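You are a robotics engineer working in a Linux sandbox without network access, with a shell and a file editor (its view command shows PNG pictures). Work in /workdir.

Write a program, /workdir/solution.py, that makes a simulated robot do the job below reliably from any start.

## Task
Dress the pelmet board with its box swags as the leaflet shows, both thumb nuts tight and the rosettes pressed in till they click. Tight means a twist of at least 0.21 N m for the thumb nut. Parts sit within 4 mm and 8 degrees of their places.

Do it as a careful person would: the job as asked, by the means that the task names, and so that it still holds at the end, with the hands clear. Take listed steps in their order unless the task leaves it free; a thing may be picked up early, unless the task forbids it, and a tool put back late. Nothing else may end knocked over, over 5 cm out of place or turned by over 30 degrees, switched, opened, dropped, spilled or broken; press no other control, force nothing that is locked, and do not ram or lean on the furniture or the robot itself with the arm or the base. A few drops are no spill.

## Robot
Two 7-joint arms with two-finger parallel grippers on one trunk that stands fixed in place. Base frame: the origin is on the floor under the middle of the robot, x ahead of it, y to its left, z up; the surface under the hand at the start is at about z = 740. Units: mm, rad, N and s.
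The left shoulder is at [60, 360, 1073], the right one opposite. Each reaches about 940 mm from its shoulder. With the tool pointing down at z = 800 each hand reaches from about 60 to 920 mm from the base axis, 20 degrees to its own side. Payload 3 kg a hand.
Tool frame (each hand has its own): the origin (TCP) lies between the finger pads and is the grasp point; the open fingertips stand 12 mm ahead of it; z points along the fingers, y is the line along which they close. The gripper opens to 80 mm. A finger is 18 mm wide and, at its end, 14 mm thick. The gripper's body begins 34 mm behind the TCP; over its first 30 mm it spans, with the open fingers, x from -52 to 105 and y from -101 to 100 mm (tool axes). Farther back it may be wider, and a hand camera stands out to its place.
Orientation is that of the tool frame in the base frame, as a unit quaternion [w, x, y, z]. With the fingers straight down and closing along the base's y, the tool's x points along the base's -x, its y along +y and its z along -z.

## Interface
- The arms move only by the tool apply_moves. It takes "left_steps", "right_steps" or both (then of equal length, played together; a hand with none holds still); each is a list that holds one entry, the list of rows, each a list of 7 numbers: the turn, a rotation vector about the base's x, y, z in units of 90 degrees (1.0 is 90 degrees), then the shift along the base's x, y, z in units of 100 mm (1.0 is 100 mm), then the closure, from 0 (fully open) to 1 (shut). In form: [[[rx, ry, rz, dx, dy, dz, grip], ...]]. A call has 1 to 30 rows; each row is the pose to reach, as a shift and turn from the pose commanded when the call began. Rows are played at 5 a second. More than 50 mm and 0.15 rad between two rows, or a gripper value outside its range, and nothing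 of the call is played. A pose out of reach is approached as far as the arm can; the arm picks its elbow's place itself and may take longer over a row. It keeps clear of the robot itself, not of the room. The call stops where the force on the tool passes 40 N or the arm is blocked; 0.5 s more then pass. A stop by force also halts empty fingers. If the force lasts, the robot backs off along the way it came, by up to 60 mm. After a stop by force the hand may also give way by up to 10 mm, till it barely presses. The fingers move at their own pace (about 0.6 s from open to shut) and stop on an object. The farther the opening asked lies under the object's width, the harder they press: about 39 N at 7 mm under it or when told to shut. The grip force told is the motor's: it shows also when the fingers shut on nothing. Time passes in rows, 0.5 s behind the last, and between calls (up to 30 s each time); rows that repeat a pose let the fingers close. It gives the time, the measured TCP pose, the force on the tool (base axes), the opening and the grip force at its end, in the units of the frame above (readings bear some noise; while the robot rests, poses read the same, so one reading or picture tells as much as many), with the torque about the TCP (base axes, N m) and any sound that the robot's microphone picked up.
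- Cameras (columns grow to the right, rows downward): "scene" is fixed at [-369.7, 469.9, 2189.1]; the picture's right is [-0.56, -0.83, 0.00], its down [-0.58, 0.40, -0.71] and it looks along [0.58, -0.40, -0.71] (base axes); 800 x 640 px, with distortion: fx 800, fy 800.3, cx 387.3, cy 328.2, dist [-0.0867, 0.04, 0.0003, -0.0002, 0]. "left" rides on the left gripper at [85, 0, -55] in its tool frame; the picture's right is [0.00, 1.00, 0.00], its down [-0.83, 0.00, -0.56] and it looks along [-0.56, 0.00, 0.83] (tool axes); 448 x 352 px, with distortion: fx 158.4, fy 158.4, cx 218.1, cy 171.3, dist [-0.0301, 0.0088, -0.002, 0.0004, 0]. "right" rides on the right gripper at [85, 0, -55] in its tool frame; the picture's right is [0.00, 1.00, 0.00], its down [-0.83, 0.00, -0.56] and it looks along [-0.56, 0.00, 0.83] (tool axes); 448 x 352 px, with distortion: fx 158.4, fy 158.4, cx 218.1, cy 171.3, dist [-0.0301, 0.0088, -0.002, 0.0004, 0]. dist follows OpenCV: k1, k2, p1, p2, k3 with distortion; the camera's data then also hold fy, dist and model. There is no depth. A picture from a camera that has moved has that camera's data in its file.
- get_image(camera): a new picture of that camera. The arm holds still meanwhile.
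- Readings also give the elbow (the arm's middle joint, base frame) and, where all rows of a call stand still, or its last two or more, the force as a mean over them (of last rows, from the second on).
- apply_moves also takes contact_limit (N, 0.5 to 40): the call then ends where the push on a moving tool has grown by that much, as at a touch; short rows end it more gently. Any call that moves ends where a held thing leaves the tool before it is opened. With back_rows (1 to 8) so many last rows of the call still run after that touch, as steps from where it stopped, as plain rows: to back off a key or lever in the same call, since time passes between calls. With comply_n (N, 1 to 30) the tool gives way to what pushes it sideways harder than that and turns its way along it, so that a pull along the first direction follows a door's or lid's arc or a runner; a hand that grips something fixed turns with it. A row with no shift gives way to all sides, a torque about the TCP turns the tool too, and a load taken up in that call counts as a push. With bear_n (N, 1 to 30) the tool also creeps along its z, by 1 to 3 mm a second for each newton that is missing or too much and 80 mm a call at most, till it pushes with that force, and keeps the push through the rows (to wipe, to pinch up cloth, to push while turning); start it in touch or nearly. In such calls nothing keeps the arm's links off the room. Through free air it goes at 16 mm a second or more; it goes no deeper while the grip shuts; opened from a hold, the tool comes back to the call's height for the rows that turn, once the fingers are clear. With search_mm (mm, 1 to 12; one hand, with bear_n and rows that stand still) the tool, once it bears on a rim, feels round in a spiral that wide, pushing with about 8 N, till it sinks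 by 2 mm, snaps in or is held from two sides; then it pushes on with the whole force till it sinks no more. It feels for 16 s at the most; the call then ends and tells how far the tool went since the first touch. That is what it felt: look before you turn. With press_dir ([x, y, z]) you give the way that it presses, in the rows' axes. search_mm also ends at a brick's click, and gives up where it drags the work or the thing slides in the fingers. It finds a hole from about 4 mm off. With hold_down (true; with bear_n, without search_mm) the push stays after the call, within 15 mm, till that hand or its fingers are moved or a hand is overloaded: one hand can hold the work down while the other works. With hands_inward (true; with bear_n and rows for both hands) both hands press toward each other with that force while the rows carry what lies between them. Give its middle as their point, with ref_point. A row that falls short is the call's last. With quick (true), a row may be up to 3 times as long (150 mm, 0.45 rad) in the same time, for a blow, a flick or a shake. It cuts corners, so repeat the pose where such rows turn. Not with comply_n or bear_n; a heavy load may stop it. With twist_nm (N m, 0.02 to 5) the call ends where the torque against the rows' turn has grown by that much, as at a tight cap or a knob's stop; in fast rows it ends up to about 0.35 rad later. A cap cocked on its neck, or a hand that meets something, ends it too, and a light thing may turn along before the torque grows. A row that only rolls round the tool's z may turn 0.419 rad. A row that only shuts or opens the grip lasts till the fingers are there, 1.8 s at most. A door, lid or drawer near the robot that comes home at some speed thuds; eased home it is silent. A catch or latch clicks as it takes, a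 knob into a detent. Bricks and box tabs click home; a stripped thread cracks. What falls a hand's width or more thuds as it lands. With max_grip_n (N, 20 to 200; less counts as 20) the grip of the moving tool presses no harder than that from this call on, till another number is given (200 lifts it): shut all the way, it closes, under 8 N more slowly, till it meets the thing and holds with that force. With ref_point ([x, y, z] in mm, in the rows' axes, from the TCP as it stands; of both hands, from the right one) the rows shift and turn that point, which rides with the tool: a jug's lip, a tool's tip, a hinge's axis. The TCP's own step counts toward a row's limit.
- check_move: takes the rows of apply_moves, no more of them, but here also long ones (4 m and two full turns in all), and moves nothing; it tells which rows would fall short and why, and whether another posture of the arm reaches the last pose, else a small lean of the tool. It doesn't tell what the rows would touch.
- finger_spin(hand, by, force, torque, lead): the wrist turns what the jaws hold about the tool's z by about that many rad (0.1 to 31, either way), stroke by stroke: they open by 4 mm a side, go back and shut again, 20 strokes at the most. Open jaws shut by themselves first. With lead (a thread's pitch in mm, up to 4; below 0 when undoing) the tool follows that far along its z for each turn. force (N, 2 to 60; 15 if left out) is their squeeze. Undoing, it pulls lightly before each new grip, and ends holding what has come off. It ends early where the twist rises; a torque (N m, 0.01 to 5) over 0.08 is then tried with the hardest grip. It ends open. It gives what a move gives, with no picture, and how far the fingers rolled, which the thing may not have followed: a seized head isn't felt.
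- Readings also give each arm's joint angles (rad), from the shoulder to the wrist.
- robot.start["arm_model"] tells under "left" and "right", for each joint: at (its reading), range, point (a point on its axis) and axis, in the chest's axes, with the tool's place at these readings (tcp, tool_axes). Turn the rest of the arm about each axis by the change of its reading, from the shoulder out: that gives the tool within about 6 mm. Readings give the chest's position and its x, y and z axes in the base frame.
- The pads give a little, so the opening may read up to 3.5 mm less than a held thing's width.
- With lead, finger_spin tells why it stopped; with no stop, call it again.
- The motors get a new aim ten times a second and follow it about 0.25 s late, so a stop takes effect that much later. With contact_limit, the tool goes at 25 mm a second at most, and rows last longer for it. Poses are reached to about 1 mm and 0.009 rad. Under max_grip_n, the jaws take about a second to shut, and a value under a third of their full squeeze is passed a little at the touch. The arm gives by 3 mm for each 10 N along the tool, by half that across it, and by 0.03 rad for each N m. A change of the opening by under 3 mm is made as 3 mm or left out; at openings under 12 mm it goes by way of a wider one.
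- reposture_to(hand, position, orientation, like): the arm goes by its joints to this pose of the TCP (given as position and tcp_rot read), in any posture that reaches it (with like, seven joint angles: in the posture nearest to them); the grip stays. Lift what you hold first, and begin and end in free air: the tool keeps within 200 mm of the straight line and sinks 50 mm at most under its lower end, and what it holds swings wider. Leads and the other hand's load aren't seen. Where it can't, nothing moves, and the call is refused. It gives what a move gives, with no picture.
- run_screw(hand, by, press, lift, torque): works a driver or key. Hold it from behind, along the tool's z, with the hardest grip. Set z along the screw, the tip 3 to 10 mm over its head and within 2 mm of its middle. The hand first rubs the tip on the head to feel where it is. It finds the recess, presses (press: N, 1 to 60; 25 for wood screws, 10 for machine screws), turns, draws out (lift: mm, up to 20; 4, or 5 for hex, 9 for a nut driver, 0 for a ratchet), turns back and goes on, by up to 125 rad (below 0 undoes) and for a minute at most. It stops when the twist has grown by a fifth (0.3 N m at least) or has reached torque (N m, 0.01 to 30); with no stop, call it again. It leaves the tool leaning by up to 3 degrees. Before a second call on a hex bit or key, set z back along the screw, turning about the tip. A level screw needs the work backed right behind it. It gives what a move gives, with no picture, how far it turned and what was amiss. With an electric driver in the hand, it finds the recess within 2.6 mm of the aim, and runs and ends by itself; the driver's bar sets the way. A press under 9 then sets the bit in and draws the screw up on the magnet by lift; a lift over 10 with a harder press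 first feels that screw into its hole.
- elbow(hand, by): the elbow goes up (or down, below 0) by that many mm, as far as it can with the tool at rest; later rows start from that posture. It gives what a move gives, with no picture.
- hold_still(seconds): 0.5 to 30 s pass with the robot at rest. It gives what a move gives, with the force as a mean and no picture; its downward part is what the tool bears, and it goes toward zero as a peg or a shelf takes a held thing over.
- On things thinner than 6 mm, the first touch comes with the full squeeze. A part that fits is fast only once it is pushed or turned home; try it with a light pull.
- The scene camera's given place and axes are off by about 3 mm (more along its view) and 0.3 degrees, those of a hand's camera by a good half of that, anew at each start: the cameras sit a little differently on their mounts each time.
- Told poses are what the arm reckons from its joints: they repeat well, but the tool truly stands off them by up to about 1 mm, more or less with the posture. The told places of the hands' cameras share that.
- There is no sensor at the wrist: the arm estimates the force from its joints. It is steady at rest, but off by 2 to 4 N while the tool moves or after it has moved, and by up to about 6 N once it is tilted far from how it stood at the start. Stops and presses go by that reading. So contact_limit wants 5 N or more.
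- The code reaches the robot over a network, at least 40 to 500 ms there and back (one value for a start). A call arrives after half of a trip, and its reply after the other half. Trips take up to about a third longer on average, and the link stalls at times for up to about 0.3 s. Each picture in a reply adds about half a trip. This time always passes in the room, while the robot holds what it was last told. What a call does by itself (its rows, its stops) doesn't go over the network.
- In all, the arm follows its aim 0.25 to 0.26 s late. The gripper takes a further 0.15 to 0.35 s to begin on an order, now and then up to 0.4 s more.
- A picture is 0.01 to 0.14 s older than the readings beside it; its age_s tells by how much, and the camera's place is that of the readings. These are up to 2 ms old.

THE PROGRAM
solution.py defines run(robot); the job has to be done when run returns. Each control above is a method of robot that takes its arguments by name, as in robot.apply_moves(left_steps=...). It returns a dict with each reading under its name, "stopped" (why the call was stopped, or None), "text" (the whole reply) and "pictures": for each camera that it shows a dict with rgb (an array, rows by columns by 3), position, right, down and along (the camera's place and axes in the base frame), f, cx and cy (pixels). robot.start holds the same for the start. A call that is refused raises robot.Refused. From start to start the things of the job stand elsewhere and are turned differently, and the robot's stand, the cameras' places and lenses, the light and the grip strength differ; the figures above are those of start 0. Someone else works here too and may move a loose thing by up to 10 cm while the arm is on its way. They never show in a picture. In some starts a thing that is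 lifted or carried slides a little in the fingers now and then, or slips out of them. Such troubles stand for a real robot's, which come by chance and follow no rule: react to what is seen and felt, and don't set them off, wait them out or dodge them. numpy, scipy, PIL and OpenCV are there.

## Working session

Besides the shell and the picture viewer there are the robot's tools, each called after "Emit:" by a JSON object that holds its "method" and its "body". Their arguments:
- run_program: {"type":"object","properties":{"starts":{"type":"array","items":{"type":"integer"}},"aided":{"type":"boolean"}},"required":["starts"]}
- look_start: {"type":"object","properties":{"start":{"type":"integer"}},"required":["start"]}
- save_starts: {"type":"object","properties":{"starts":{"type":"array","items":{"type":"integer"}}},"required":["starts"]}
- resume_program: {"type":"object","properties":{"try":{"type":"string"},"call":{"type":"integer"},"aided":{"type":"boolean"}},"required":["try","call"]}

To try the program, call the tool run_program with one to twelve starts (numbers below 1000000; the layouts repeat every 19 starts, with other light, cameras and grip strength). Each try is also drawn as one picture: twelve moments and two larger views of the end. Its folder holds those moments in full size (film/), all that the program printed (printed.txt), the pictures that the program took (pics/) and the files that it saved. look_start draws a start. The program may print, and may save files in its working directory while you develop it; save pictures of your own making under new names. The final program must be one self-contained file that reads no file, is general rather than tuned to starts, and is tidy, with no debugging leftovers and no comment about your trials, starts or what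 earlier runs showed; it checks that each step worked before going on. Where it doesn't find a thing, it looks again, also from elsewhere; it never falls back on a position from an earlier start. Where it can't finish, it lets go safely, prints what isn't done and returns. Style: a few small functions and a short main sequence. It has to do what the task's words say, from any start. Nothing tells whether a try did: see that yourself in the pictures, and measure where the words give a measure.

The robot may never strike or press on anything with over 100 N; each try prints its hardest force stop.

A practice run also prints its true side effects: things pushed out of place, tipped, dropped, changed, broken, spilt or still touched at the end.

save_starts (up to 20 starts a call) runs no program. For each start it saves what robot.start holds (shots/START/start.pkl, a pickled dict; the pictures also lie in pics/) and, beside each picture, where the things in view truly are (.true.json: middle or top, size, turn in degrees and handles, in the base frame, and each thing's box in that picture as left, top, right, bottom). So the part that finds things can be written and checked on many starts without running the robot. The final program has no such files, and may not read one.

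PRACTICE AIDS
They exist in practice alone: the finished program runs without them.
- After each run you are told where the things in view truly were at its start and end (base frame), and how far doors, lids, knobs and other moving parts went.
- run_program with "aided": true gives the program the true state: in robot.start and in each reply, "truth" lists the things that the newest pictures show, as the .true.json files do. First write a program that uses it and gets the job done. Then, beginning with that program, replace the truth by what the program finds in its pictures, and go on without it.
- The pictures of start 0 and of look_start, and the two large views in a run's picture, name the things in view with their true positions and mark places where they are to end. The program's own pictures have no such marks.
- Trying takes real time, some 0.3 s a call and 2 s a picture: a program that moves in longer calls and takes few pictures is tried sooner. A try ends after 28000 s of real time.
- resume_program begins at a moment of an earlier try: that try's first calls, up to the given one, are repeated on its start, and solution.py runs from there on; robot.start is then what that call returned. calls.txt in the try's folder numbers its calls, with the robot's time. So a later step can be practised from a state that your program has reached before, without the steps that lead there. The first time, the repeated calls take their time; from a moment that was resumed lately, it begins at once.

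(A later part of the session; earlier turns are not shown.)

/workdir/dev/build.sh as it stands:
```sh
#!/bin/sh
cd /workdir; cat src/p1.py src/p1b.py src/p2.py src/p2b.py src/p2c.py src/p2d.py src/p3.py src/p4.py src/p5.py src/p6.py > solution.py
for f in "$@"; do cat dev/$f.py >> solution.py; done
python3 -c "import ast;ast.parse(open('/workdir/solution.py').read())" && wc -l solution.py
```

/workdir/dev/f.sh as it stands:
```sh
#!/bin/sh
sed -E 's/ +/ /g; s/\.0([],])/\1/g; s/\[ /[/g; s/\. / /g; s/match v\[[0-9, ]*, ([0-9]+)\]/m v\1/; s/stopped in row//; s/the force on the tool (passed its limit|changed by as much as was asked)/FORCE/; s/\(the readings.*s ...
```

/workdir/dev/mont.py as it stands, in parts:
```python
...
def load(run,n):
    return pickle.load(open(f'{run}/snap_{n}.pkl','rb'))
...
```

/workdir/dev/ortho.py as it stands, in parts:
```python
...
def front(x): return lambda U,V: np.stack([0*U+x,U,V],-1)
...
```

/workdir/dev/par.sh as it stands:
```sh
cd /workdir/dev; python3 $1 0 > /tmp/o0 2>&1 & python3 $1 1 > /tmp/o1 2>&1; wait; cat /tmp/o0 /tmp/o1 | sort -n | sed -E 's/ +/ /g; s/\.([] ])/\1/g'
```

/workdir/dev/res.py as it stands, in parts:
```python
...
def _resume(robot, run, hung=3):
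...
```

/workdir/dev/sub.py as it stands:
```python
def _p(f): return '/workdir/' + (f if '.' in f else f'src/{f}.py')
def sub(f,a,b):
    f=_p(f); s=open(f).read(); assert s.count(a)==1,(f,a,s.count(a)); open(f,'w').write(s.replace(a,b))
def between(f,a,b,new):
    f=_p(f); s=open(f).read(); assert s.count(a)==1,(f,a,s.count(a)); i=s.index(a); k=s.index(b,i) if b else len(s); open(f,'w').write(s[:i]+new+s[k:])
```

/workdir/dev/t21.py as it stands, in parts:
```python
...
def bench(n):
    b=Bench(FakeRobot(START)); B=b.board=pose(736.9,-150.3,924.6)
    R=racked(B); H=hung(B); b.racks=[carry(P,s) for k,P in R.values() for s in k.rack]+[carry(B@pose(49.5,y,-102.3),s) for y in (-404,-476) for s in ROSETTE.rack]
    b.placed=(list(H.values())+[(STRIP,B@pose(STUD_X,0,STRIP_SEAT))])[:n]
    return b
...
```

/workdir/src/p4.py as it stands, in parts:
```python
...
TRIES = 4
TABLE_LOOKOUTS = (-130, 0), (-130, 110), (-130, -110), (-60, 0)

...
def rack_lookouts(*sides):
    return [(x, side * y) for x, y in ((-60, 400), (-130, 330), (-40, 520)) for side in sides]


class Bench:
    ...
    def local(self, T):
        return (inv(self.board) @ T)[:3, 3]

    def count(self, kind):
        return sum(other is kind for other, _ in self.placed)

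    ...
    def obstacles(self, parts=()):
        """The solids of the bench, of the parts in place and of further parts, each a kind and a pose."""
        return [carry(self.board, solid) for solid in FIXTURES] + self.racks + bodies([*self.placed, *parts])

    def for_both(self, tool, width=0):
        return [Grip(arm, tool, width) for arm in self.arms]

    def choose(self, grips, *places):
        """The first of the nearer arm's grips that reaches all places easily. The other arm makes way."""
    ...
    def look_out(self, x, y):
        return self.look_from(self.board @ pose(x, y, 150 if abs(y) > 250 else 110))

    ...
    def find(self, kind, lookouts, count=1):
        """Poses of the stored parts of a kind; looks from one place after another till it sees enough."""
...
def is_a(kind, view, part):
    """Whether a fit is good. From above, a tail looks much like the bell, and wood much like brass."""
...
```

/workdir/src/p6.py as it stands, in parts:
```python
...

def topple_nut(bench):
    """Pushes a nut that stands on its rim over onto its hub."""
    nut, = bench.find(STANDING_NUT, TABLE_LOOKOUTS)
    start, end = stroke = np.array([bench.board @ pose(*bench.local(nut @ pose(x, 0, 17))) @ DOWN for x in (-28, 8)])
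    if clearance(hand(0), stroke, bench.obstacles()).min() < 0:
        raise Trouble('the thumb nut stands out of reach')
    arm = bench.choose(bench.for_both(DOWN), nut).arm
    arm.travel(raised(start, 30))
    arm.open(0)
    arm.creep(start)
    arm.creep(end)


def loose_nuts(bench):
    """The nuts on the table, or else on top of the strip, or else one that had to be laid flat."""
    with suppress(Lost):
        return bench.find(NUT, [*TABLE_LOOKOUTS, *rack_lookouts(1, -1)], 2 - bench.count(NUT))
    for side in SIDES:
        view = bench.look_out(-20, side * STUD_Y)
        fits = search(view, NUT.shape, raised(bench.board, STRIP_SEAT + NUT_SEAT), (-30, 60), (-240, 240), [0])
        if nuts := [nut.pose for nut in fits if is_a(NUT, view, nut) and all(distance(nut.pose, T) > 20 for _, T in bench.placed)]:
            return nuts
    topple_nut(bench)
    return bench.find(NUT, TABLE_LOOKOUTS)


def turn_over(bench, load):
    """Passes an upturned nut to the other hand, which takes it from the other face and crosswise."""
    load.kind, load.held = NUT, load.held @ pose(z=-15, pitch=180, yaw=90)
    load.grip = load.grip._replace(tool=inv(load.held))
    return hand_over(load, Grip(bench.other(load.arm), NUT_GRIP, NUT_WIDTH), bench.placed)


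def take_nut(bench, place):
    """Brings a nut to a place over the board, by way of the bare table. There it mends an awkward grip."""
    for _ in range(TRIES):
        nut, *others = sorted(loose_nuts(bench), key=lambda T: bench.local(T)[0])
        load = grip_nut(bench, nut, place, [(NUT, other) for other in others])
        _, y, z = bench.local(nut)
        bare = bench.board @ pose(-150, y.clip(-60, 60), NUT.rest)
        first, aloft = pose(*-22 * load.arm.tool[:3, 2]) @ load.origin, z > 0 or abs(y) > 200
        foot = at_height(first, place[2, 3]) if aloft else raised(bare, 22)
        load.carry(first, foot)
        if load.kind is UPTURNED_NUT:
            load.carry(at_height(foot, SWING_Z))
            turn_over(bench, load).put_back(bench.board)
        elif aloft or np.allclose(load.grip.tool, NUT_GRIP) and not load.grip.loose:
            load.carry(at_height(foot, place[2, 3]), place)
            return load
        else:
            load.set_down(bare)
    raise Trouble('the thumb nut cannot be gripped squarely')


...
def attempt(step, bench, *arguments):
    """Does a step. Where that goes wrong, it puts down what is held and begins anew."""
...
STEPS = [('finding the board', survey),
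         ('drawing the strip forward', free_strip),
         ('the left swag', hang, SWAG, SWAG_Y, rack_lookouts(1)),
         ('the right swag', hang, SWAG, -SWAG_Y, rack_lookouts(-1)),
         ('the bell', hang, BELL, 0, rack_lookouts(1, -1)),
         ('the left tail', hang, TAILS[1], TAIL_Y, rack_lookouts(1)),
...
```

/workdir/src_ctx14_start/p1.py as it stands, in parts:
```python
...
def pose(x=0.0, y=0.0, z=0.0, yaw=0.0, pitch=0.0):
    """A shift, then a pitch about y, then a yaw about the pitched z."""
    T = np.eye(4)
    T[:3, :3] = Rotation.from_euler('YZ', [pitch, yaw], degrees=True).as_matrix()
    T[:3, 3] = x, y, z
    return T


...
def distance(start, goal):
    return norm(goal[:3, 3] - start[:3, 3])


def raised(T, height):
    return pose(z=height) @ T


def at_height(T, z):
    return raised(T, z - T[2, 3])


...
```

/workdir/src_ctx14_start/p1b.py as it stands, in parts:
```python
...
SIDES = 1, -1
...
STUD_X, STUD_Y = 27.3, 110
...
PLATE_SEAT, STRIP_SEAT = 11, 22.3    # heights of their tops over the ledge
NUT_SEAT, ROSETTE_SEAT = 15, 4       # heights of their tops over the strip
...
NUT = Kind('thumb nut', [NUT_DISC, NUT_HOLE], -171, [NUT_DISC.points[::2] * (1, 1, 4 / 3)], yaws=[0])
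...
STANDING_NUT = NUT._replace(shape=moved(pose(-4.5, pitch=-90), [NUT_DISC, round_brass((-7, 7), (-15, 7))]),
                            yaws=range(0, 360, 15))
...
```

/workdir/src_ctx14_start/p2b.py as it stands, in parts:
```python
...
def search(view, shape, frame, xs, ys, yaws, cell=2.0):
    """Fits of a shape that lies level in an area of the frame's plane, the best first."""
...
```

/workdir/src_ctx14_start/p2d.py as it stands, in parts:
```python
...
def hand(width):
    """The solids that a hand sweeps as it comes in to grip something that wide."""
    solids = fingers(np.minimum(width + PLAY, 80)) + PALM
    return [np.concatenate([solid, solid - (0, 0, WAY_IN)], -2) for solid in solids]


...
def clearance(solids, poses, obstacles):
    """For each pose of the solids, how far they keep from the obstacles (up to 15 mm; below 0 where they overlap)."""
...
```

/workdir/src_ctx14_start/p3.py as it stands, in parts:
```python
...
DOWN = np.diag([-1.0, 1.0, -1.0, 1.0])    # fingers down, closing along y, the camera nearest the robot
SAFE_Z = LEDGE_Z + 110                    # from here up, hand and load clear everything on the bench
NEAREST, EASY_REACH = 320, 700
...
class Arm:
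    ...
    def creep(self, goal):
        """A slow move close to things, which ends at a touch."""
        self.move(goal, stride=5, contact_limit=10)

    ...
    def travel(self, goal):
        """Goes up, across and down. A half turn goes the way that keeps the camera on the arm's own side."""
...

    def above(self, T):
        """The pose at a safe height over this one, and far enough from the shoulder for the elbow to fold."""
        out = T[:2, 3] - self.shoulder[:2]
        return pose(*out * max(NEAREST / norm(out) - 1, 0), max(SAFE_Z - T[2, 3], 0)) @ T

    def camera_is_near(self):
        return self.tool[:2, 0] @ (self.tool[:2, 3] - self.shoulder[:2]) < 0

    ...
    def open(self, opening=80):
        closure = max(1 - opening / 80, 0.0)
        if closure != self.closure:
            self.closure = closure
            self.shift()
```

Emit:
{"method": "run_program", "body": {"starts": [2,5,7,9,11,13,15,17], "aided": true}}

```text
start 2: the program ran to its end; ended at 699 s after 331 calls; force stops 0; side effects: none; picture: runs/068_start2/film.png
truly, at the start (base frame, mm): sample swag middle [587.0, 235.0, 815.0], turned -90.0 degrees; sample swag middle [587.0, -535.0, 815.0], turned -90.0 degrees; pleated tail middle [733.0, 160.0, 832.0], turned -90.0 degrees; pleated tail middle [733.0, -460.0, 832.0], turned -90.0 degrees; fabric bell middle [732.0, 260.0, 858.0], turned -90.0 degrees; cover strip middle [650.0, -170.0, 756.0], turned -90.0 degrees; thumb nut middle [586.0, -142.0, 747.0], turned -96.0 degrees; gold rosette middle [761.0, -554.0, 814.0], turned -90.0 degrees; thumb nut middle [573.0, -209.0, 747.0], turned -102.0 degrees; gold rosette middle [761.0, -626.0, 814.0], turned -90.0 degrees
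truly, at the end (base frame, mm): sample swag middle [727.0, -35.0, 870.0], turned -90.0 degrees; sample swag middle [727.0, -264.0, 870.0], turned -90.0 degrees; pleated tail middle [723.0, 52.0, 851.0], turned -90.0 degrees; pleated tail middle [724.0, -353.0, 851.0], turned -90.0 degrees; fabric bell middle [721.0, -151.0, 877.0], turned -89.0 degrees; cover strip middle [752.0, -150.0, 943.0], turned -90.0 degrees; gold rosette middle [761.0, -554.0, 814.0], turned -90.0 degrees; thumb nut middle [705.0, -107.0, 747.0], turned -97.0 degrees; gold rosette middle [761.0, -626.0, 814.0], turned -90.0 degrees
the right thumb nut: LOST after 2 drops

start 5: the program ran to its end; ended at 1105 s after 454 calls; force stops 0; side effects: pm nut1 on the floor; picture: runs/068_start5/film.png
truly, at the start (base frame, mm): sample swag middle [587.0, 235.0, 815.0], turned -90.0 degrees; sample swag middle [587.0, -535.0, 815.0], turned -90.0 degrees; pleated tail middle [733.0, 160.0, 832.0], turned -90.0 degrees; pleated tail middle [733.0, -460.0, 832.0], turned -90.0 degrees; fabric bell middle [732.0, 260.0, 858.0], turned -90.0 degrees; cover strip middle [641.0, -157.0, 756.0], turned -87.0 degrees; thumb nut middle [552.0, -100.0, 747.0], turned -100.0 degrees; gold rosette middle [760.0, -554.0, 814.0], turned -90.0 degrees; thumb nut middle [552.0, -173.0, 747.0], turned -115.0 degrees; gold rosette middle [760.0, -626.0, 814.0], turned -90.0 degrees
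truly, at the end (base frame, mm): sample swag middle [727.0, -36.0, 870.0], turned -90.0 degrees; sample swag middle [726.0, -265.0, 870.0], turned -90.0 degrees; pleated tail middle [724.0, 52.0, 852.0], turned -90.0 degrees; pleated tail middle [723.0, -352.0, 852.0], turned -90.0 degrees; fabric bell middle [722.0, -151.0, 877.0], turned -90.0 degrees; cover strip middle [751.0, -150.0, 943.0], turned -90.0 degrees; thumb nut middle [764.0, -260.0, 956.0], turned -114.0 degrees; gold rosette middle [760.0, -554.0, 814.0], turned -90.0 degrees; gold rosette middle [760.0, -626.0, 814.0], turned -90.0 degrees; pelmet leaflet middle [1069.0, -150.0, 973.0], turned -90.0 degrees
the right thumb nut: PLACED after 2 drops
the left thumb nut: LOST after 0 drops

start 7: the program ran to its end; ended at 843 s after 436 calls; force stops 0; side effects: none; picture: runs/068_start7/film.png
truly, at the start (base frame, mm): sample swag middle [587.0, 235.0, 815.0], turned -90.0 degrees; sample swag middle [587.0, -535.0, 815.0], turned -90.0 degrees; pleated tail middle [733.0, 160.0, 832.0], turned -90.0 degrees; pleated tail middle [733.0, -460.0, 832.0], turned -90.0 degrees; fabric bell middle [732.0, 260.0, 858.0], turned -90.0 degrees; cover strip middle [650.0, -135.0, 756.0], turned -86.0 degrees; thumb nut middle [554.0, -52.0, 747.0], turned -74.0 degrees; gold rosette middle [760.0, -554.0, 814.0], turned -90.0 degrees; thumb nut middle [550.0, -140.0, 747.0], turned -80.0 degrees; gold rosette middle [760.0, -626.0, 814.0], turned -90.0 degrees; pelmet leaflet middle [1068.0, -148.0, 973.0], turned -90.0 degrees
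truly, at the end (base frame, mm): sample swag middle [727.0, -36.0, 870.0], turned -90.0 degrees; sample swag middle [727.0, -265.0, 870.0], turned -90.0 degrees; pleated tail middle [724.0, 51.0, 851.0], turned -90.0 degrees; pleated tail middle [724.0, -352.0, 851.0], turned -90.0 degrees; fabric bell middle [722.0, -151.0, 877.0], turned -90.0 degrees; cover strip middle [752.0, -151.0, 943.0], turned -90.0 degrees; thumb nut middle [694.0, -218.0, 747.0], turned -68.0 degrees; gold rosette middle [760.0, -554.0, 814.0], turned -90.0 degrees; thumb nut middle [581.0, -85.0, 754.0], turned -134.0 degrees; gold rosette middle [760.0, -626.0, 814.0], turned -90.0 degrees
the right thumb nut: LOST after 2 drops

start 9: the program ran to its end; ended at 991 s after 430 calls; force stops 0; side effects: pm nut1 was dropped, not set down; pm nut0 was dropped, not set down; picture: runs/068_start9/film.png
truly, at the start (base frame, mm): sample swag middle [587.0, 235.0, 815.0], turned -90.0 degrees; sample swag middle [587.0, -535.0, 815.0], turned -90.0 degrees; pleated tail middle [733.0, 160.0, 832.0], turned -90.0 degrees; pleated tail middle [733.0, -460.0, 832.0], turned -90.0 degrees; fabric bell middle [732.0, 260.0, 858.0], turned -90.0 degrees; cover strip middle [685.0, -147.0, 756.0], turned -89.0 degrees; thumb nut middle [598.0, -89.0, 747.0], turned -63.0 degrees; gold rosette middle [761.0, -554.0, 814.0], turned -90.0 degrees; thumb nut middle [617.0, -241.0, 747.0], turned -79.0 degrees; gold rosette middle [761.0, -626.0, 814.0], turned -90.0 degrees
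truly, at the end (base frame, mm): sample swag middle [727.0, -37.0, 870.0], turned -90.0 degrees; sample swag middle [726.0, -265.0, 870.0], turned -90.0 degrees; pleated tail middle [724.0, 53.0, 851.0], turned -91.0 degrees; pleated tail middle [723.0, -353.0, 852.0], turned -90.0 degrees; fabric bell middle [722.0, -150.0, 878.0], turned -90.0 degrees; cover strip middle [751.0, -150.0, 943.0], turned -90.0 degrees; thumb nut middle [764.0, -260.0, 956.0], turned -82.0 degrees; thumb nut middle [764.0, -40.0, 964.0], turned -23.0 degrees; pelmet leaflet middle [1069.0, -150.0, 973.0], turned -90.0 degrees
the right thumb nut: PLACED after 2 drops
the left thumb nut: PLACED after 2 drops

start 11: the program ran to its end; ended at 995 s after 491 calls; force stops 1, the hardest at 40 N; side effects: none; picture: runs/068_start11/film.png
truly, at the start (base frame, mm): sample swag middle [587.0, 235.0, 815.0], turned -90.0 degrees; sample swag middle [587.0, -535.0, 815.0], turned -90.0 degrees; pleated tail middle [733.0, 160.0, 832.0], turned -90.0 degrees; pleated tail middle [733.0, -460.0, 832.0], turned -90.0 degrees; fabric bell middle [732.0, 260.0, 858.0], turned -90.0 degrees; cover strip middle [654.0, -150.0, 756.0], turned -96.0 degrees; thumb nut middle [549.0, -105.0, 747.0], turned -70.0 degrees; gold rosette middle [760.0, -554.0, 814.0], turned -90.0 degrees; thumb nut middle [546.0, -242.0, 747.0], turned -93.0 degrees; gold rosette middle [760.0, -626.0, 814.0], turned -90.0 degrees
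truly, at the end (base frame, mm): sample swag middle [726.0, -36.0, 870.0], turned -90.0 degrees; sample swag middle [727.0, -264.0, 870.0], turned -90.0 degrees; pleated tail middle [723.0, 52.0, 851.0], turned -90.0 degrees; pleated tail middle [723.0, -353.0, 852.0], turned -88.0 degrees; fabric bell middle [722.0, -150.0, 877.0], turned -90.0 degrees; cover strip middle [751.0, -150.0, 943.0], turned -90.0 degrees; thumb nut middle [771.0, -259.0, 759.0], turned -120.0 degrees; gold rosette middle [760.0, -554.0, 814.0], turned -90.0 degrees; thumb nut middle [764.0, -260.0, 956.0], turned -77.0 degrees; gold rosette middle [760.0, -626.0, 814.0], turned -90.0 degrees; pelmet leaflet middle [1069.0, -150.0, 973.0], turned -90.0 degrees
the right thumb nut: PLACED after 2 drops
the left thumb nut: LOST after 0 drops

start 13: the program ran to its end; ended at 820 s after 332 calls; force stops 0; side effects: none; picture: runs/068_start13/film.png
truly, at the start (base frame, mm): sample swag middle [587.0, 235.0, 815.0], turned -90.0 degrees; sample swag middle [587.0, -535.0, 815.0], turned -90.0 degrees; pleated tail middle [733.0, 160.0, 832.0], turned -90.0 degrees; pleated tail middle [733.0, -460.0, 832.0], turned -90.0 degrees; fabric bell middle [732.0, 260.0, 858.0], turned -90.0 degrees; cover strip middle [650.0, -132.0, 756.0], turned -90.0 degrees; thumb nut middle [562.0, -8.0, 747.0], turned -110.0 degrees; gold rosette middle [761.0, -554.0, 814.0], turned -90.0 degrees; thumb nut middle [558.0, -250.0, 747.0], turned -93.0 degrees; gold rosette middle [761.0, -626.0, 814.0], turned -90.0 degrees
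truly, at the end (base frame, mm): sample swag middle [727.0, -36.0, 870.0], turned -90.0 degrees; sample swag middle [726.0, -264.0, 870.0], turned -90.0 degrees; pleated tail middle [723.0, 53.0, 852.0], turned -90.0 degrees; pleated tail middle [724.0, -353.0, 852.0], turned -90.0 degrees; fabric bell middle [722.0, -150.0, 877.0], turned -90.0 degrees; cover strip middle [751.0, -149.0, 943.0], turned -90.0 degrees; thumb nut middle [764.0, -260.0, 956.0], turned -113.0 degrees; gold rosette middle [761.0, -554.0, 814.0], turned -90.0 degrees; thumb nut middle [708.0, 41.0, 747.0], turned 141.0 degrees; gold rosette middle [761.0, -626.0, 814.0], turned -90.0 degrees
the right thumb nut: PLACED after 2 drops
the left thumb nut: LOST after 0 drops

start 15: the program ran to its end; ended at 933 s after 393 calls; force stops 0; side effects: none; picture: runs/068_start15/film.png
truly, at the start (base frame, mm): sample swag middle [581.0, -249.0, 815.0], turned -135.0 degrees; sample swag middle [37.0, -793.0, 815.0], turned -135.0 degrees; pleated tail middle [632.0, -405.0, 832.0], turned -135.0 degrees; pleated tail middle [193.0, -844.0, 832.0], turned -135.0 degrees; fabric bell middle [701.0, -334.0, 858.0], turned -135.0 degrees; cover strip middle [365.0, -569.0, 756.0], turned -137.0 degrees; thumb nut middle [324.0, -480.0, 747.0], turned -151.0 degrees; gold rosette middle [146.0, -930.0, 814.0], turned -135.0 degrees; thumb nut middle [244.0, -556.0, 747.0], turned -119.0 degrees; gold rosette middle [95.0, -980.0, 814.0], turned -135.0 degrees
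truly, at the end (base frame, mm): sample swag middle [488.0, -540.0, 870.0], turned -135.0 degrees; sample swag middle [327.0, -701.0, 870.0], turned -135.0 degrees; pleated tail middle [548.0, -475.0, 852.0], turned -135.0 degrees; pleated tail middle [263.0, -761.0, 852.0], turned -135.0 degrees; fabric bell middle [405.0, -617.0, 877.0], turned -135.0 degrees; cover strip middle [425.0, -638.0, 943.0], turned -135.0 degrees; thumb nut middle [294.0, -605.0, 754.0], turned -115.0 degrees; gold rosette middle [146.0, -930.0, 814.0], turned -135.0 degrees; thumb nut middle [356.0, -724.0, 956.0], turned -126.0 degrees; gold rosette middle [95.0, -980.0, 814.0], turned -135.0 degrees
the right thumb nut: PLACED after 2 drops
the left thumb nut: LOST after 0 drops

start 17: the program ran to its end; ended at 1095 s after 459 calls; force stops 0; side effects: pm nut1 on the floor; picture: runs/068_start17/film.png
truly, at the start (base frame, mm): sample swag middle [587.0, 235.0, 815.0], turned -90.0 degrees; sample swag middle [587.0, -535.0, 815.0], turned -90.0 degrees; pleated tail middle [733.0, 160.0, 832.0], turned -90.0 degrees; pleated tail middle [733.0, -460.0, 832.0], turned -90.0 degrees; fabric bell middle [732.0, 260.0, 858.0], turned -90.0 degrees; cover strip middle [646.0, -141.0, 756.0], turned -86.0 degrees; thumb nut middle [543.0, -99.0, 747.0], turned -86.0 degrees; gold rosette middle [760.0, -554.0, 814.0], turned -90.0 degrees; thumb nut middle [548.0, -214.0, 747.0], turned -82.0 degrees; gold rosette middle [760.0, -626.0, 814.0], turned -90.0 degrees
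truly, at the end (base frame, mm): sample swag middle [726.0, -36.0, 870.0], turned -90.0 degrees; sample swag middle [726.0, -265.0, 870.0], turned -90.0 degrees; pleated tail middle [723.0, 52.0, 851.0], turned -90.0 degrees; pleated tail middle [723.0, -353.0, 852.0], turned -90.0 degrees; fabric bell middle [721.0, -150.0, 877.0], turned -91.0 degrees; cover strip middle [752.0, -149.0, 943.0], turned -90.0 degrees; thumb nut middle [764.0, -260.0, 956.0], turned -101.0 degrees; gold rosette middle [760.0, -554.0, 814.0], turned -90.0 degrees; gold rosette middle [760.0, -626.0, 814.0], turned -90.0 degrees; pelmet leaflet middle [1069.0, -150.0, 973.0], turned -90.0 degrees
the right thumb nut: PLACED after 2 drops
the left thumb nut: LOST after 0 drops
```

```bash
cd /workdir; for s in 2 5 7 9 11 13 15 17; do echo "--- $s"; awk '/AGAIN/{p=1} p' runs/068_start$s/log.txt | grep -E "DROP|!!|TRUTH thumb|AGAIN|row [0-9]" | grep -vE "sink/|bear/|!! the held" | sed -E 's/ tool .*//; s/TRUTH thumb nut/T/' | dev/f.sh 90 | head -24 | tr '\n' ';'; echo; done
```

```text
--- 2
== AGAIN the right thumb nut; DROP thumb nut near [28 -110 72.] call 228; T [746 -242 956 -96 0.]; T [766 -260 990 -112 0.]; DROP thumb nut near [-150 60 -54.] call 275; T [705 -107 747 -97 0.];!! the thumb nut lies out of reach;!! the thumb nut lies out of reach;
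--- 5
== AGAIN the right thumb nut; DROP thumb nut near [-2 -102 73.] call 227; T [-242 -78 7 -16 0.]; T [764 -261 990 -101 1.]; DROP thumb nut near [-150 -60 -22.] call 274; T [587 -210 747 -101 0.]; T [764 -260 964 -102 0.]; T [764 -260 956 -114 0.];== AGAIN the left thumb nut;!! no thumb nut is to be seen;!! no thumb nut is to be seen;!! no thumb nut is to be seen;
--- 7
== AGAIN the right thumb nut; DROP thumb nut near [-84 -4 72.] call 258; T [651 -149 747 -67 0.]; T [765 -262 990 -79 0.]; DROP thumb nut near [-150 60 10.] call 281; T [581 -85 754 -134 90.]; T [588 -150 747 -67 0.]; c370 t726 r move/apply_ [-14.89 -84.47 74.35 0.39 0.11 -0.06] F [0.4, -0.2, -1.9] o 0.0 t;!!  5 (right hand): the held thing left the tool; T [694 -218 747 -68 0.];!! the thumb nut lies out of reach;!! the thumb nut lies out of reach;
--- 9
== AGAIN the right thumb nut; DROP thumb nut near [-62 -85 73.] call 267; T [653 -231 747 -38 0.]; T [764 -261 991 -68 0.]; DROP thumb nut near [-150 -60 73.] call 290; T [587 -210 747 -68 0.]; T [764 -260 964 -68 0.]; T [764 -260 956 -82 0.];== AGAIN the left thumb nut; DROP thumb nut near [-62 25 73.] call 364; T [669 -130 747 -23 0.]; T [588 -130 747 -23 0.]; T [764 -40 990 -23 0.]; DROP thumb nut near [-150 -60 41.] call 404; T [764 -40 964 -23 0.];
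--- 11
== AGAIN the right thumb nut; DROP thumb nut near [28 -110 73.] call 255; T [743 -238 956 -68 0.]; T [766 -260 990 -93 2.]; DROP thumb nut near [-106 17 73.] call 301; T [630 -134 747 -94 0.]; T [765 -260 990 -66 0.]; T [736 -237 956 -63 0.]; T [764 -260 964 -68 0.]; T [771 -259 759 -120 180.]; T [764 -260 958 84 0.];!! the thumb nut does not get tight; 5 more tries; T [764 -260 956 -77 0.];== AGAIN the left thumb nut;!! no thumb nut is to be seen;!! no thumb nut is to be seen;!! no thumb nut is to be seen;
--- 13
== AGAIN the right thumb nut; DROP thumb nut near [-149 60 73.] call 261; T [587 -90 747 -112 0.]; T [765 -259 991 -94 0.]; DROP thumb nut near [-150 60 72.] call 283; T [708 41 747 141 0.]; T [764 -260 964 -103 0.]; T [764 -260 956 -113 0.];== AGAIN the left thumb nut;!! the thumb nut lies out of reach;!! the thumb nut lies out of reach;
--- 15
== AGAIN the right thumb nut; DROP thumb nut near [-150 -60 -54.] call 233; T [268 -565 747 -110 0.]; T [356 -725 990 -158 0.]; DROP thumb nut near [-149 -60 10.] call 256; T [294 -605 754 -115 90.]; T [267 -563 747 -110 0.]; T [357 -726 991 -114 0.]; T [356 -724 964 -113 0.]; T [356 -724 956 -126 0.];== AGAIN the left thumb nut;!! the thumb nut stands out of reach;!! the thumb nut stands out of reach;
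--- 17
== AGAIN the right thumb nut; DROP thumb nut near [-32 -93 73.] call 232; T [273 -895 7 104 0.]; T [764 -259 990 -87 0.]; DROP thumb nut near [26 -110 72.] call 278; T [731 -251 956 -87 0.]; T [764 -259 992 -86 1.]; T [764 -260 964 -86 0.]; T [764 -260 956 -101 0.];== AGAIN the left thumb nut;!! no thumb nut is to be seen;!! no thumb nut is to be seen;!! no thumb nut is to be seen;
```

```bash
cd /workdir; cat dev/res.py; grep -n "AGAIN the left" -A3 runs/068_start15/log.txt | cut -c1-150; grep -n "AGAIN the left" -B3 runs/068_start15/log.txt | cut -c1-150; grep "board" runs/068_start15/log.txt | head -2; cat > /tmp/e2.py <<'EOF'
import sys; sys.path.insert(0,'/workdir/dev')
from sub import *
between('p6', 'def topple_nut(bench):', 'def turn_over(bench, load):', '''def topple_nut(bench):
    """Pushes a nut that stands on its rim over onto its hub, if there is room for that. Returns its pose."""
    nut, = bench.find(STANDING_NUT, TABLE_LOOKOUTS)
    start, end = stroke = np.array([bench.board @ pose(*bench.local(nut @ pose(x, 0, 17))) @ DOWN for x in (-28, 8)])
    if clearance(hand(0), stroke, bench.obstacles()).min() < 0:
        return nut
    arm = bench.choose(bench.for_both(DOWN), nut).arm
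    arm.travel(raised(start, 30))
    arm.open(0)
    arm.creep(start)
    arm.creep(end)
    return bench.find(NUT, TABLE_LOOKOUTS)[0]


def loose_nuts(bench):
    """The nuts on the table, from the front. One that has fallen onto the strip comes first."""
    nuts, wanted = [], 2 - bench.count(NUT)
    with suppress(Lost):
        nuts = sorted(bench.find(NUT, TABLE_LOOKOUTS + rack_lookouts(1, -1), wanted), key=lambda T: bench.local(T)[0])
    for side in SIDES:
        if len(nuts) < wanted:
            view = bench.look_out(-20, side * STUD_Y)
            fits = search(view, NUT.shape, raised(bench.board, STRIP_SEAT + NUT_SEAT), (-30, 60), (-240, 240), [0])
            nuts[:0] = [nut.pose for nut in fits
                        if is_a(NUT, view, nut) and all(distance(nut.pose, T) > 20 for _, T in bench.placed)]
    return nuts or [topple_nut(bench)]


''')
sub('p6', "nut, *others = sorted(loose_nuts(bench), key=lambda T: bench.local(T)[0])", "nut, *others = loose_nuts(bench)")
sub('p4', "TABLE_LOOKOUTS = (-130, 0), (-130, 110), (-130, -110), (-60, 0)", "TABLE_LOOKOUTS = [(-130, 0), (-130, 110), (-130, -110), (-60, 0)]")
EOF
python3 /tmp/e2.py
```

```text
# ================= resume harness (experiments only) =================
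def _resume(robot, run, hung=3):
    import glob
    d = glob.glob(f'/workdir/runs/{run}')[0]
    old = pickle.load(open(f'/workdir/shots/0/start.pkl', 'rb'))
    s = robot.start
    if 'arm_model' not in s: s['arm_model'] = old['arm_model']; _print('old arm model')
    s['pictures'] = {h: robot.get_image(camera=h)['pictures'][h] for h in ('left', 'right')}
    bench = Bench(robot); vs = [pickle.load(open(f, 'rb')) for f in sorted(glob.glob(d + '/v*.pkl'))[:45]]
    B = bench.board = vs[-1]['board']
    for arm in bench.arms:
        arm.eye_errors = [[v['err'] for v in vs if v['hand'] == arm.name][-1]] * 3; arm.closure = 1 - arm.opening / 80
    bench.placed = [(k, B @ pose(0, y, PLATE_SEAT)) for k, y in ((SWAG, SWAG_Y), (SWAG, -SWAG_Y), (BELL, 0), (TAILS[1], TAIL_Y), (TAILS[-1], -TAIL_Y))][:hung]
    if hung > 5: bench.placed.append((STRIP, B @ pose(STUD_X, 0, STRIP_SEAT)))
    bench.placed += [(NUT, B @ pose(STUD_X, s * STUD_Y, STRIP_SEAT + NUT_SEAT)) for s in (-1, 1)][:max(hung - 6, 0)]
    if hung > 8: bench.placed.append((ROSETTE, B @ pose(STUD_X + SOCKET_X, SOCKET_Y, STRIP_SEAT + ROSETTE_SEAT)))
    for k, x, y in ((SWAG, -141.6, 385), (SWAG, -141.6, -385), (TAILS[1], 10.4, 310), (TAILS[1], 10.4, -310), (BELL, 7.9, 411), (ROSETTE, 49.5, -404), (ROSETTE, 49.5, -476)):
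        bench.racks += [carry(B @ pose(x, y, k.rest), solid) for solid in k.rack]
    return bench
def _where(bench, arm, name):
    arm.look()
    _print([(carry(inv(bench.board), t['centre'])[0].round(0).tolist(), t['yaw'], t['tilt']) for t in arm.truth if name in t['name']], 'tool', _loc(arm.tool)[:3].round(0), arm.reply[arm.name + '_force'])
188:== AGAIN the left thumb nut
189-  c323 t808 r open/apply_ [  26.91 -108.44   84.12    0.02    0.26  -12.25] F [-1.0, -1.6, -1.6] o 80.0   
190-  c327 v66 search [-79.5 135.8  -0. ] [0.2 0.4] | [ -82.8 -155.    -0. ] [0.4 0.2] | [-94.7 -69.3   0. ] [0.5 0. ]
191-  c330 v67 search [-94.4 -69.1  -0. ] [0.6 0. ] | [-138.6  350.     0. ] [0.5 0. ] | [-138.6  406.9    0. ] [0.3 0. ]
185-  c320 t805 r attempt/finger [  27.48 -109.14   39.32    0.02    0.26  -12.25] F [-1.8, -1.1, -1.2] o 43.2  the twist at the wrist rose to the tor
186-      TRUTH thumb nut [ 356. -724.  956. -126.    0.] tool [ 356.42 -723.61 1008.93]
187-  c322 v65 check_placed at [  27.44 -109.53   37.57   -0.      0.01   -0.  ] moved [ 0.14  0.47  0.27 -0.    0.01 -0.  ] [0.77 0.95]
188:== AGAIN the left thumb nut
   board [ 414.58 -627.84  924.48    0.     -0.    -45.14] eye [array([-0.87, -0.22, -2.89]), array([ 1.27, -1.87, -0.28])]
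```

```bash
cd /workdir; cat > dev/x33.py <<'EOF'

def run(robot):
    bench = _resume(robot, '068_start15', 7)
    for number in (10, 11):
        _, step, *a = STEPS[number]; attempt(step, bench, *a)
EOF
dev/build.sh log res x33; sed -n 320,326p runs/068_start15/calls.txt | cut -c1-120
```

```text
1650 solution.py
320 804.6 s finger_spin
321 806.3 s apply_moves
322 806.6 s get_image
323 808.3 s apply_moves
324 809.4 s apply_moves
325 811.4 s apply_moves
326 812.5 s apply_moves
```

Emit:
{"method": "resume_program", "body": {"try": "068_start15", "call": 322, "aided": true}}

```text
start 15: the program ran to its end; ended at 1248 s after 142 calls; force stops 0; side effects: none; picture: runs/069_start15/film.png
truly, at the start (base frame, mm): sample swag middle [581.0, -249.0, 815.0], turned -135.0 degrees; sample swag middle [37.0, -793.0, 815.0], turned -135.0 degrees; pleated tail middle [632.0, -405.0, 832.0], turned -135.0 degrees; pleated tail middle [193.0, -844.0, 832.0], turned -135.0 degrees; fabric bell middle [701.0, -334.0, 858.0], turned -135.0 degrees; cover strip middle [365.0, -569.0, 756.0], turned -137.0 degrees; thumb nut middle [324.0, -480.0, 747.0], turned -151.0 degrees; gold rosette middle [146.0, -930.0, 814.0], turned -135.0 degrees; thumb nut middle [244.0, -556.0, 747.0], turned -119.0 degrees; gold rosette middle [95.0, -980.0, 814.0], turned -135.0 degrees
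truly, at the end (base frame, mm): sample swag middle [488.0, -540.0, 870.0], turned -135.0 degrees; sample swag middle [327.0, -701.0, 870.0], turned -135.0 degrees; pleated tail middle [548.0, -475.0, 852.0], turned -135.0 degrees; pleated tail middle [263.0, -761.0, 852.0], turned -135.0 degrees; fabric bell middle [405.0, -617.0, 877.0], turned -135.0 degrees; cover strip middle [425.0, -638.0, 943.0], turned -135.0 degrees; thumb nut middle [512.0, -569.0, 956.0], turned -33.0 degrees; thumb nut middle [356.0, -724.0, 956.0], turned -126.0 degrees; pelmet leaflet middle [650.0, -862.0, 973.0], turned -135.0 degrees
c58 the right hand cannot reach; 5 more tries
c60 the right hand cannot reach; 4 more tries
```

```bash
cd /workdir; grep -vE "search" runs/069_start15/log.txt | sed -E 's/ tool .*//' | dev/f.sh 130 | head -48
```

```text
== set_nut [1] call 0
 c1 t809 r open/apply_ [26.77 -108.58 84.02 0.02 0.26 -12.25] F [-1.1, -1.6, -1.7] o 80.0 
 q c17 travel [-1.71 -0.26 1.2 1.93 0.21 1.18 0.21] [81.74 142.3 246.52]
 q c18 travel [-1.63 -0.24 0.61 2 0.13 1.21 -0.27] [79.06 -154.27 266.52]
 q c19 travel [-1.42 -0.16 -0.08 2.09 -0.01 1.21 -0.72] [-60.13 -399.2 209.42]
 c41 v14 home_in at [-97.72 -69.6 -170.95 -0 -0 -9.97] moved [2.19 -0.77 0.06 -0 -0 0.03] [0.41 0.25]
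 TIGHT c41 rise/travel 3 at [-99 -68 -124.]
 c45 v15 home_in at [-97.67 -69.23 -170.95 0 -0 -9.96] moved [2.18 -0.39 0.06 0 -0 0.04] [0.32 0.25]
 c46 t903 r open/apply_ [-99.76 -68.16 -123.38 0.06 0.15 -9.99] F [-0.1, -1.9, -3.6] o 47.0 
 c48 t909 r sink/apply_ [-100.4 -68.8 -172.38 0.06 0.15 -9.99] F [0.5, -1.2, -0.5] o 47.0 row 12 (right hand): touch 
 c49 t911 r open/apply_ [-100.11 -68.52 -171.98 -0.17 -0.19 -9.99] F [0.2, -2.3, -1.3] o 15.1 
 TIGHT c50 carry/take_nut 3 at [-100 -69 -151.]
 c53 t921 r sink/apply_ [-151.26 -59.8 -171.98 -0.23 -0.34 0.11] F [0.2, -2.3, -1.1] o 15.0 row 19 (right hand): touch 
 c54 t922 r open/apply_ [-151.19 -59.73 -171.98 -0.23 -0.34 0.11] F [0.4, -2.3, -1.7] o 38.0 
 c56 t926 r open/apply_ [-150.98 -59.94 -142.28 -0.23 -0.34 0.11] F [-0.6, -2.7, -1.7] o 80.0 
 q c57 move [-1.36 0.03 0.51 3.04 -0.26 0.07 0.18] [-149.21 -59.58 -120.68]
 q c58 move [-1.54 0.02 0.7 3.04 -0.21 0.08 0.15] [-148.22 -60.01 -118.78]
!! the right hand cannot reach; 5 more tries
 q c59 move [-1.71 0.02 0.86 3.04 -0.21 0.09 0.15] [-148.01 -60.08 -117.88]
 q c60 move [-1.7 0.02 0.86 3.04 -0.21 0.09 0.15] [-147.94 -59.86 -117.88]
!! the right hand cannot reach; 4 more tries
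 q c61 move [-1.72 0.02 0.87 3.04 -0.23 0.09 0.17] [-147.87 -59.79 -118.08]
 TRUTH thumb nut [271 -569 754 -44 90.]
 q c77 travel [-1.56 -0.34 0.76 1.96 0.25 1.23 -0.08] [84.28 -3.85 308.92]
 q c78 travel [-1.44 -0.16 -0.07 2.09 -0.01 1.21 -0.71] [-59.5 -399.69 210.72]
 q c99 move [-1.23 0.06 0.45 3 -0.33 0.09 0.34] [-144.47 -30.72 -123.38]
 q c100 open [-1.23 0.06 0.45 3 -0.33 0.09 0.33] [-144.4 -30.79 -123.48]
 c100 t1012 r open/apply_ [-144.4 -30.79 -123.48 -0.24 0.27 -0.04] F [-1.7, -3.2, -3] o 0.0 
 c103 t1019 r open/apply_ [-144.1 -66.22 -154.18 0.04 -0.11 0.01] F [2, -1.7, -1.9] o 80.0 
 TRUTH thumb nut [258 -582 747 -22 0.]
 q c109 move [-1.32 0.06 0.4 3.01 -0.23 0.08 0.09] [-144.07 -80.08 -123.68]
 c110 v30 home_in at [-142.85 -78.67 -170.92 0 0 -0.09] moved [1.36 0.61 0.09 0 0 -0.09] [1 1.]
 q c111 open [-1.32 0.06 0.4 3.01 -0.23 0.08 0.09] [-144.07 -80.08 -123.68]
 c111 t1039 r open/apply_ [-144.07 -80.08 -123.68 0.21 0.09 0.22] F [0.4, -2.7, -1.9] o 47.0 
 c113 t1043 r open/apply_ [-142.45 -78.17 -168.28 0.04 -0.11 -0.14] F [-0.4, -2.1, 1] o 27.2 
 TRUTH thumb nut [512 -570 990 -22 0.]
 c118 v31 measure at moved [-0.37 -0.02 -0.27 0 0.6 0 ] [0.92 0.9 ]
 c118 v31 see_strip at [27.74 0.83 23.07 0 -0 0.02] moved [0.44 0.83 0.77 0 -0 0.02] [0.99 0.58 0 0.7 0 ]
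 c121 t1062 r sink/apply_ [27.01 110.7 48.32 -0.19 0.17 -0.04] F [-0.4, -0.2, -1] o 27.2 row 13 (right hand): touch 
 c122 t1063 r open/apply_ [27.01 110.7 48.32 -0.19 0.17 -0.04] F [-0.8, -0.1, -1.5] o 38.2 
 TRUTH thumb nut [512 -569 964 -22 0.]
 c124 v32 check_placed at [27.69 110.78 44.43 -0 0.03 0.02] moved [-0.02 -0.05 -0.94 -0.01 0.03 0 ] [0.86 1 ]
== tighten [1] call 124
 c125 t1067 r open/apply_ [27.29 110.84 93.22 -0.19 0.17 -0.04] F [-0.9, -1.1, -1.7] o 46.2 
 q c127 travel [0.36 -0.01 -0.85 2.13 0.13 1.32 0.29] [5.34 96.43 110.32]
 q c128 travel [0.36 -0.02 -0.85 2.15 0.22 1.24 0.21] [13.14 117.17 110.72]
 q c129 travel [-0.87 -0.18 0.41 2.2 0.08 1.11 0.29] [28.22 109.92 169.82]
 c132 v33 onstud at [27.92 110.74 43.85 0.01 -0.01 0.01] moved [0.62 0.74 6.55 0.01 -0.01 0.01] [0.77 1 ]
```

```bash
cd /workdir; cat > /tmp/e3.py <<'EOF'
import sys; sys.path.insert(0,'/workdir/dev')
from sub import *
between('p3', '    def above(self, T):', '    def camera_is_near(self):', '''    def outward(self, T):
        """The pose, moved far enough from the shoulder for the elbow to fold."""
        out = T[:2, 3] - self.shoulder[:2]
        return pose(*out * max(NEAREST / norm(out) - 1, 0)) @ T

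    def above(self, T):
        return at_height(self.outward(T), max(SAFE_Z, T[2, 3]))

''')
sub('p6', "bare = bench.board @ pose(-150, y.clip(-60, 60), NUT.rest)", "bare = load.arm.outward(bench.board @ pose(-150, y.clip(-60, 60), NUT.rest))")
EOF
python3 /tmp/e3.py; dev/build.sh log
```

```text
1625 solution.py
```

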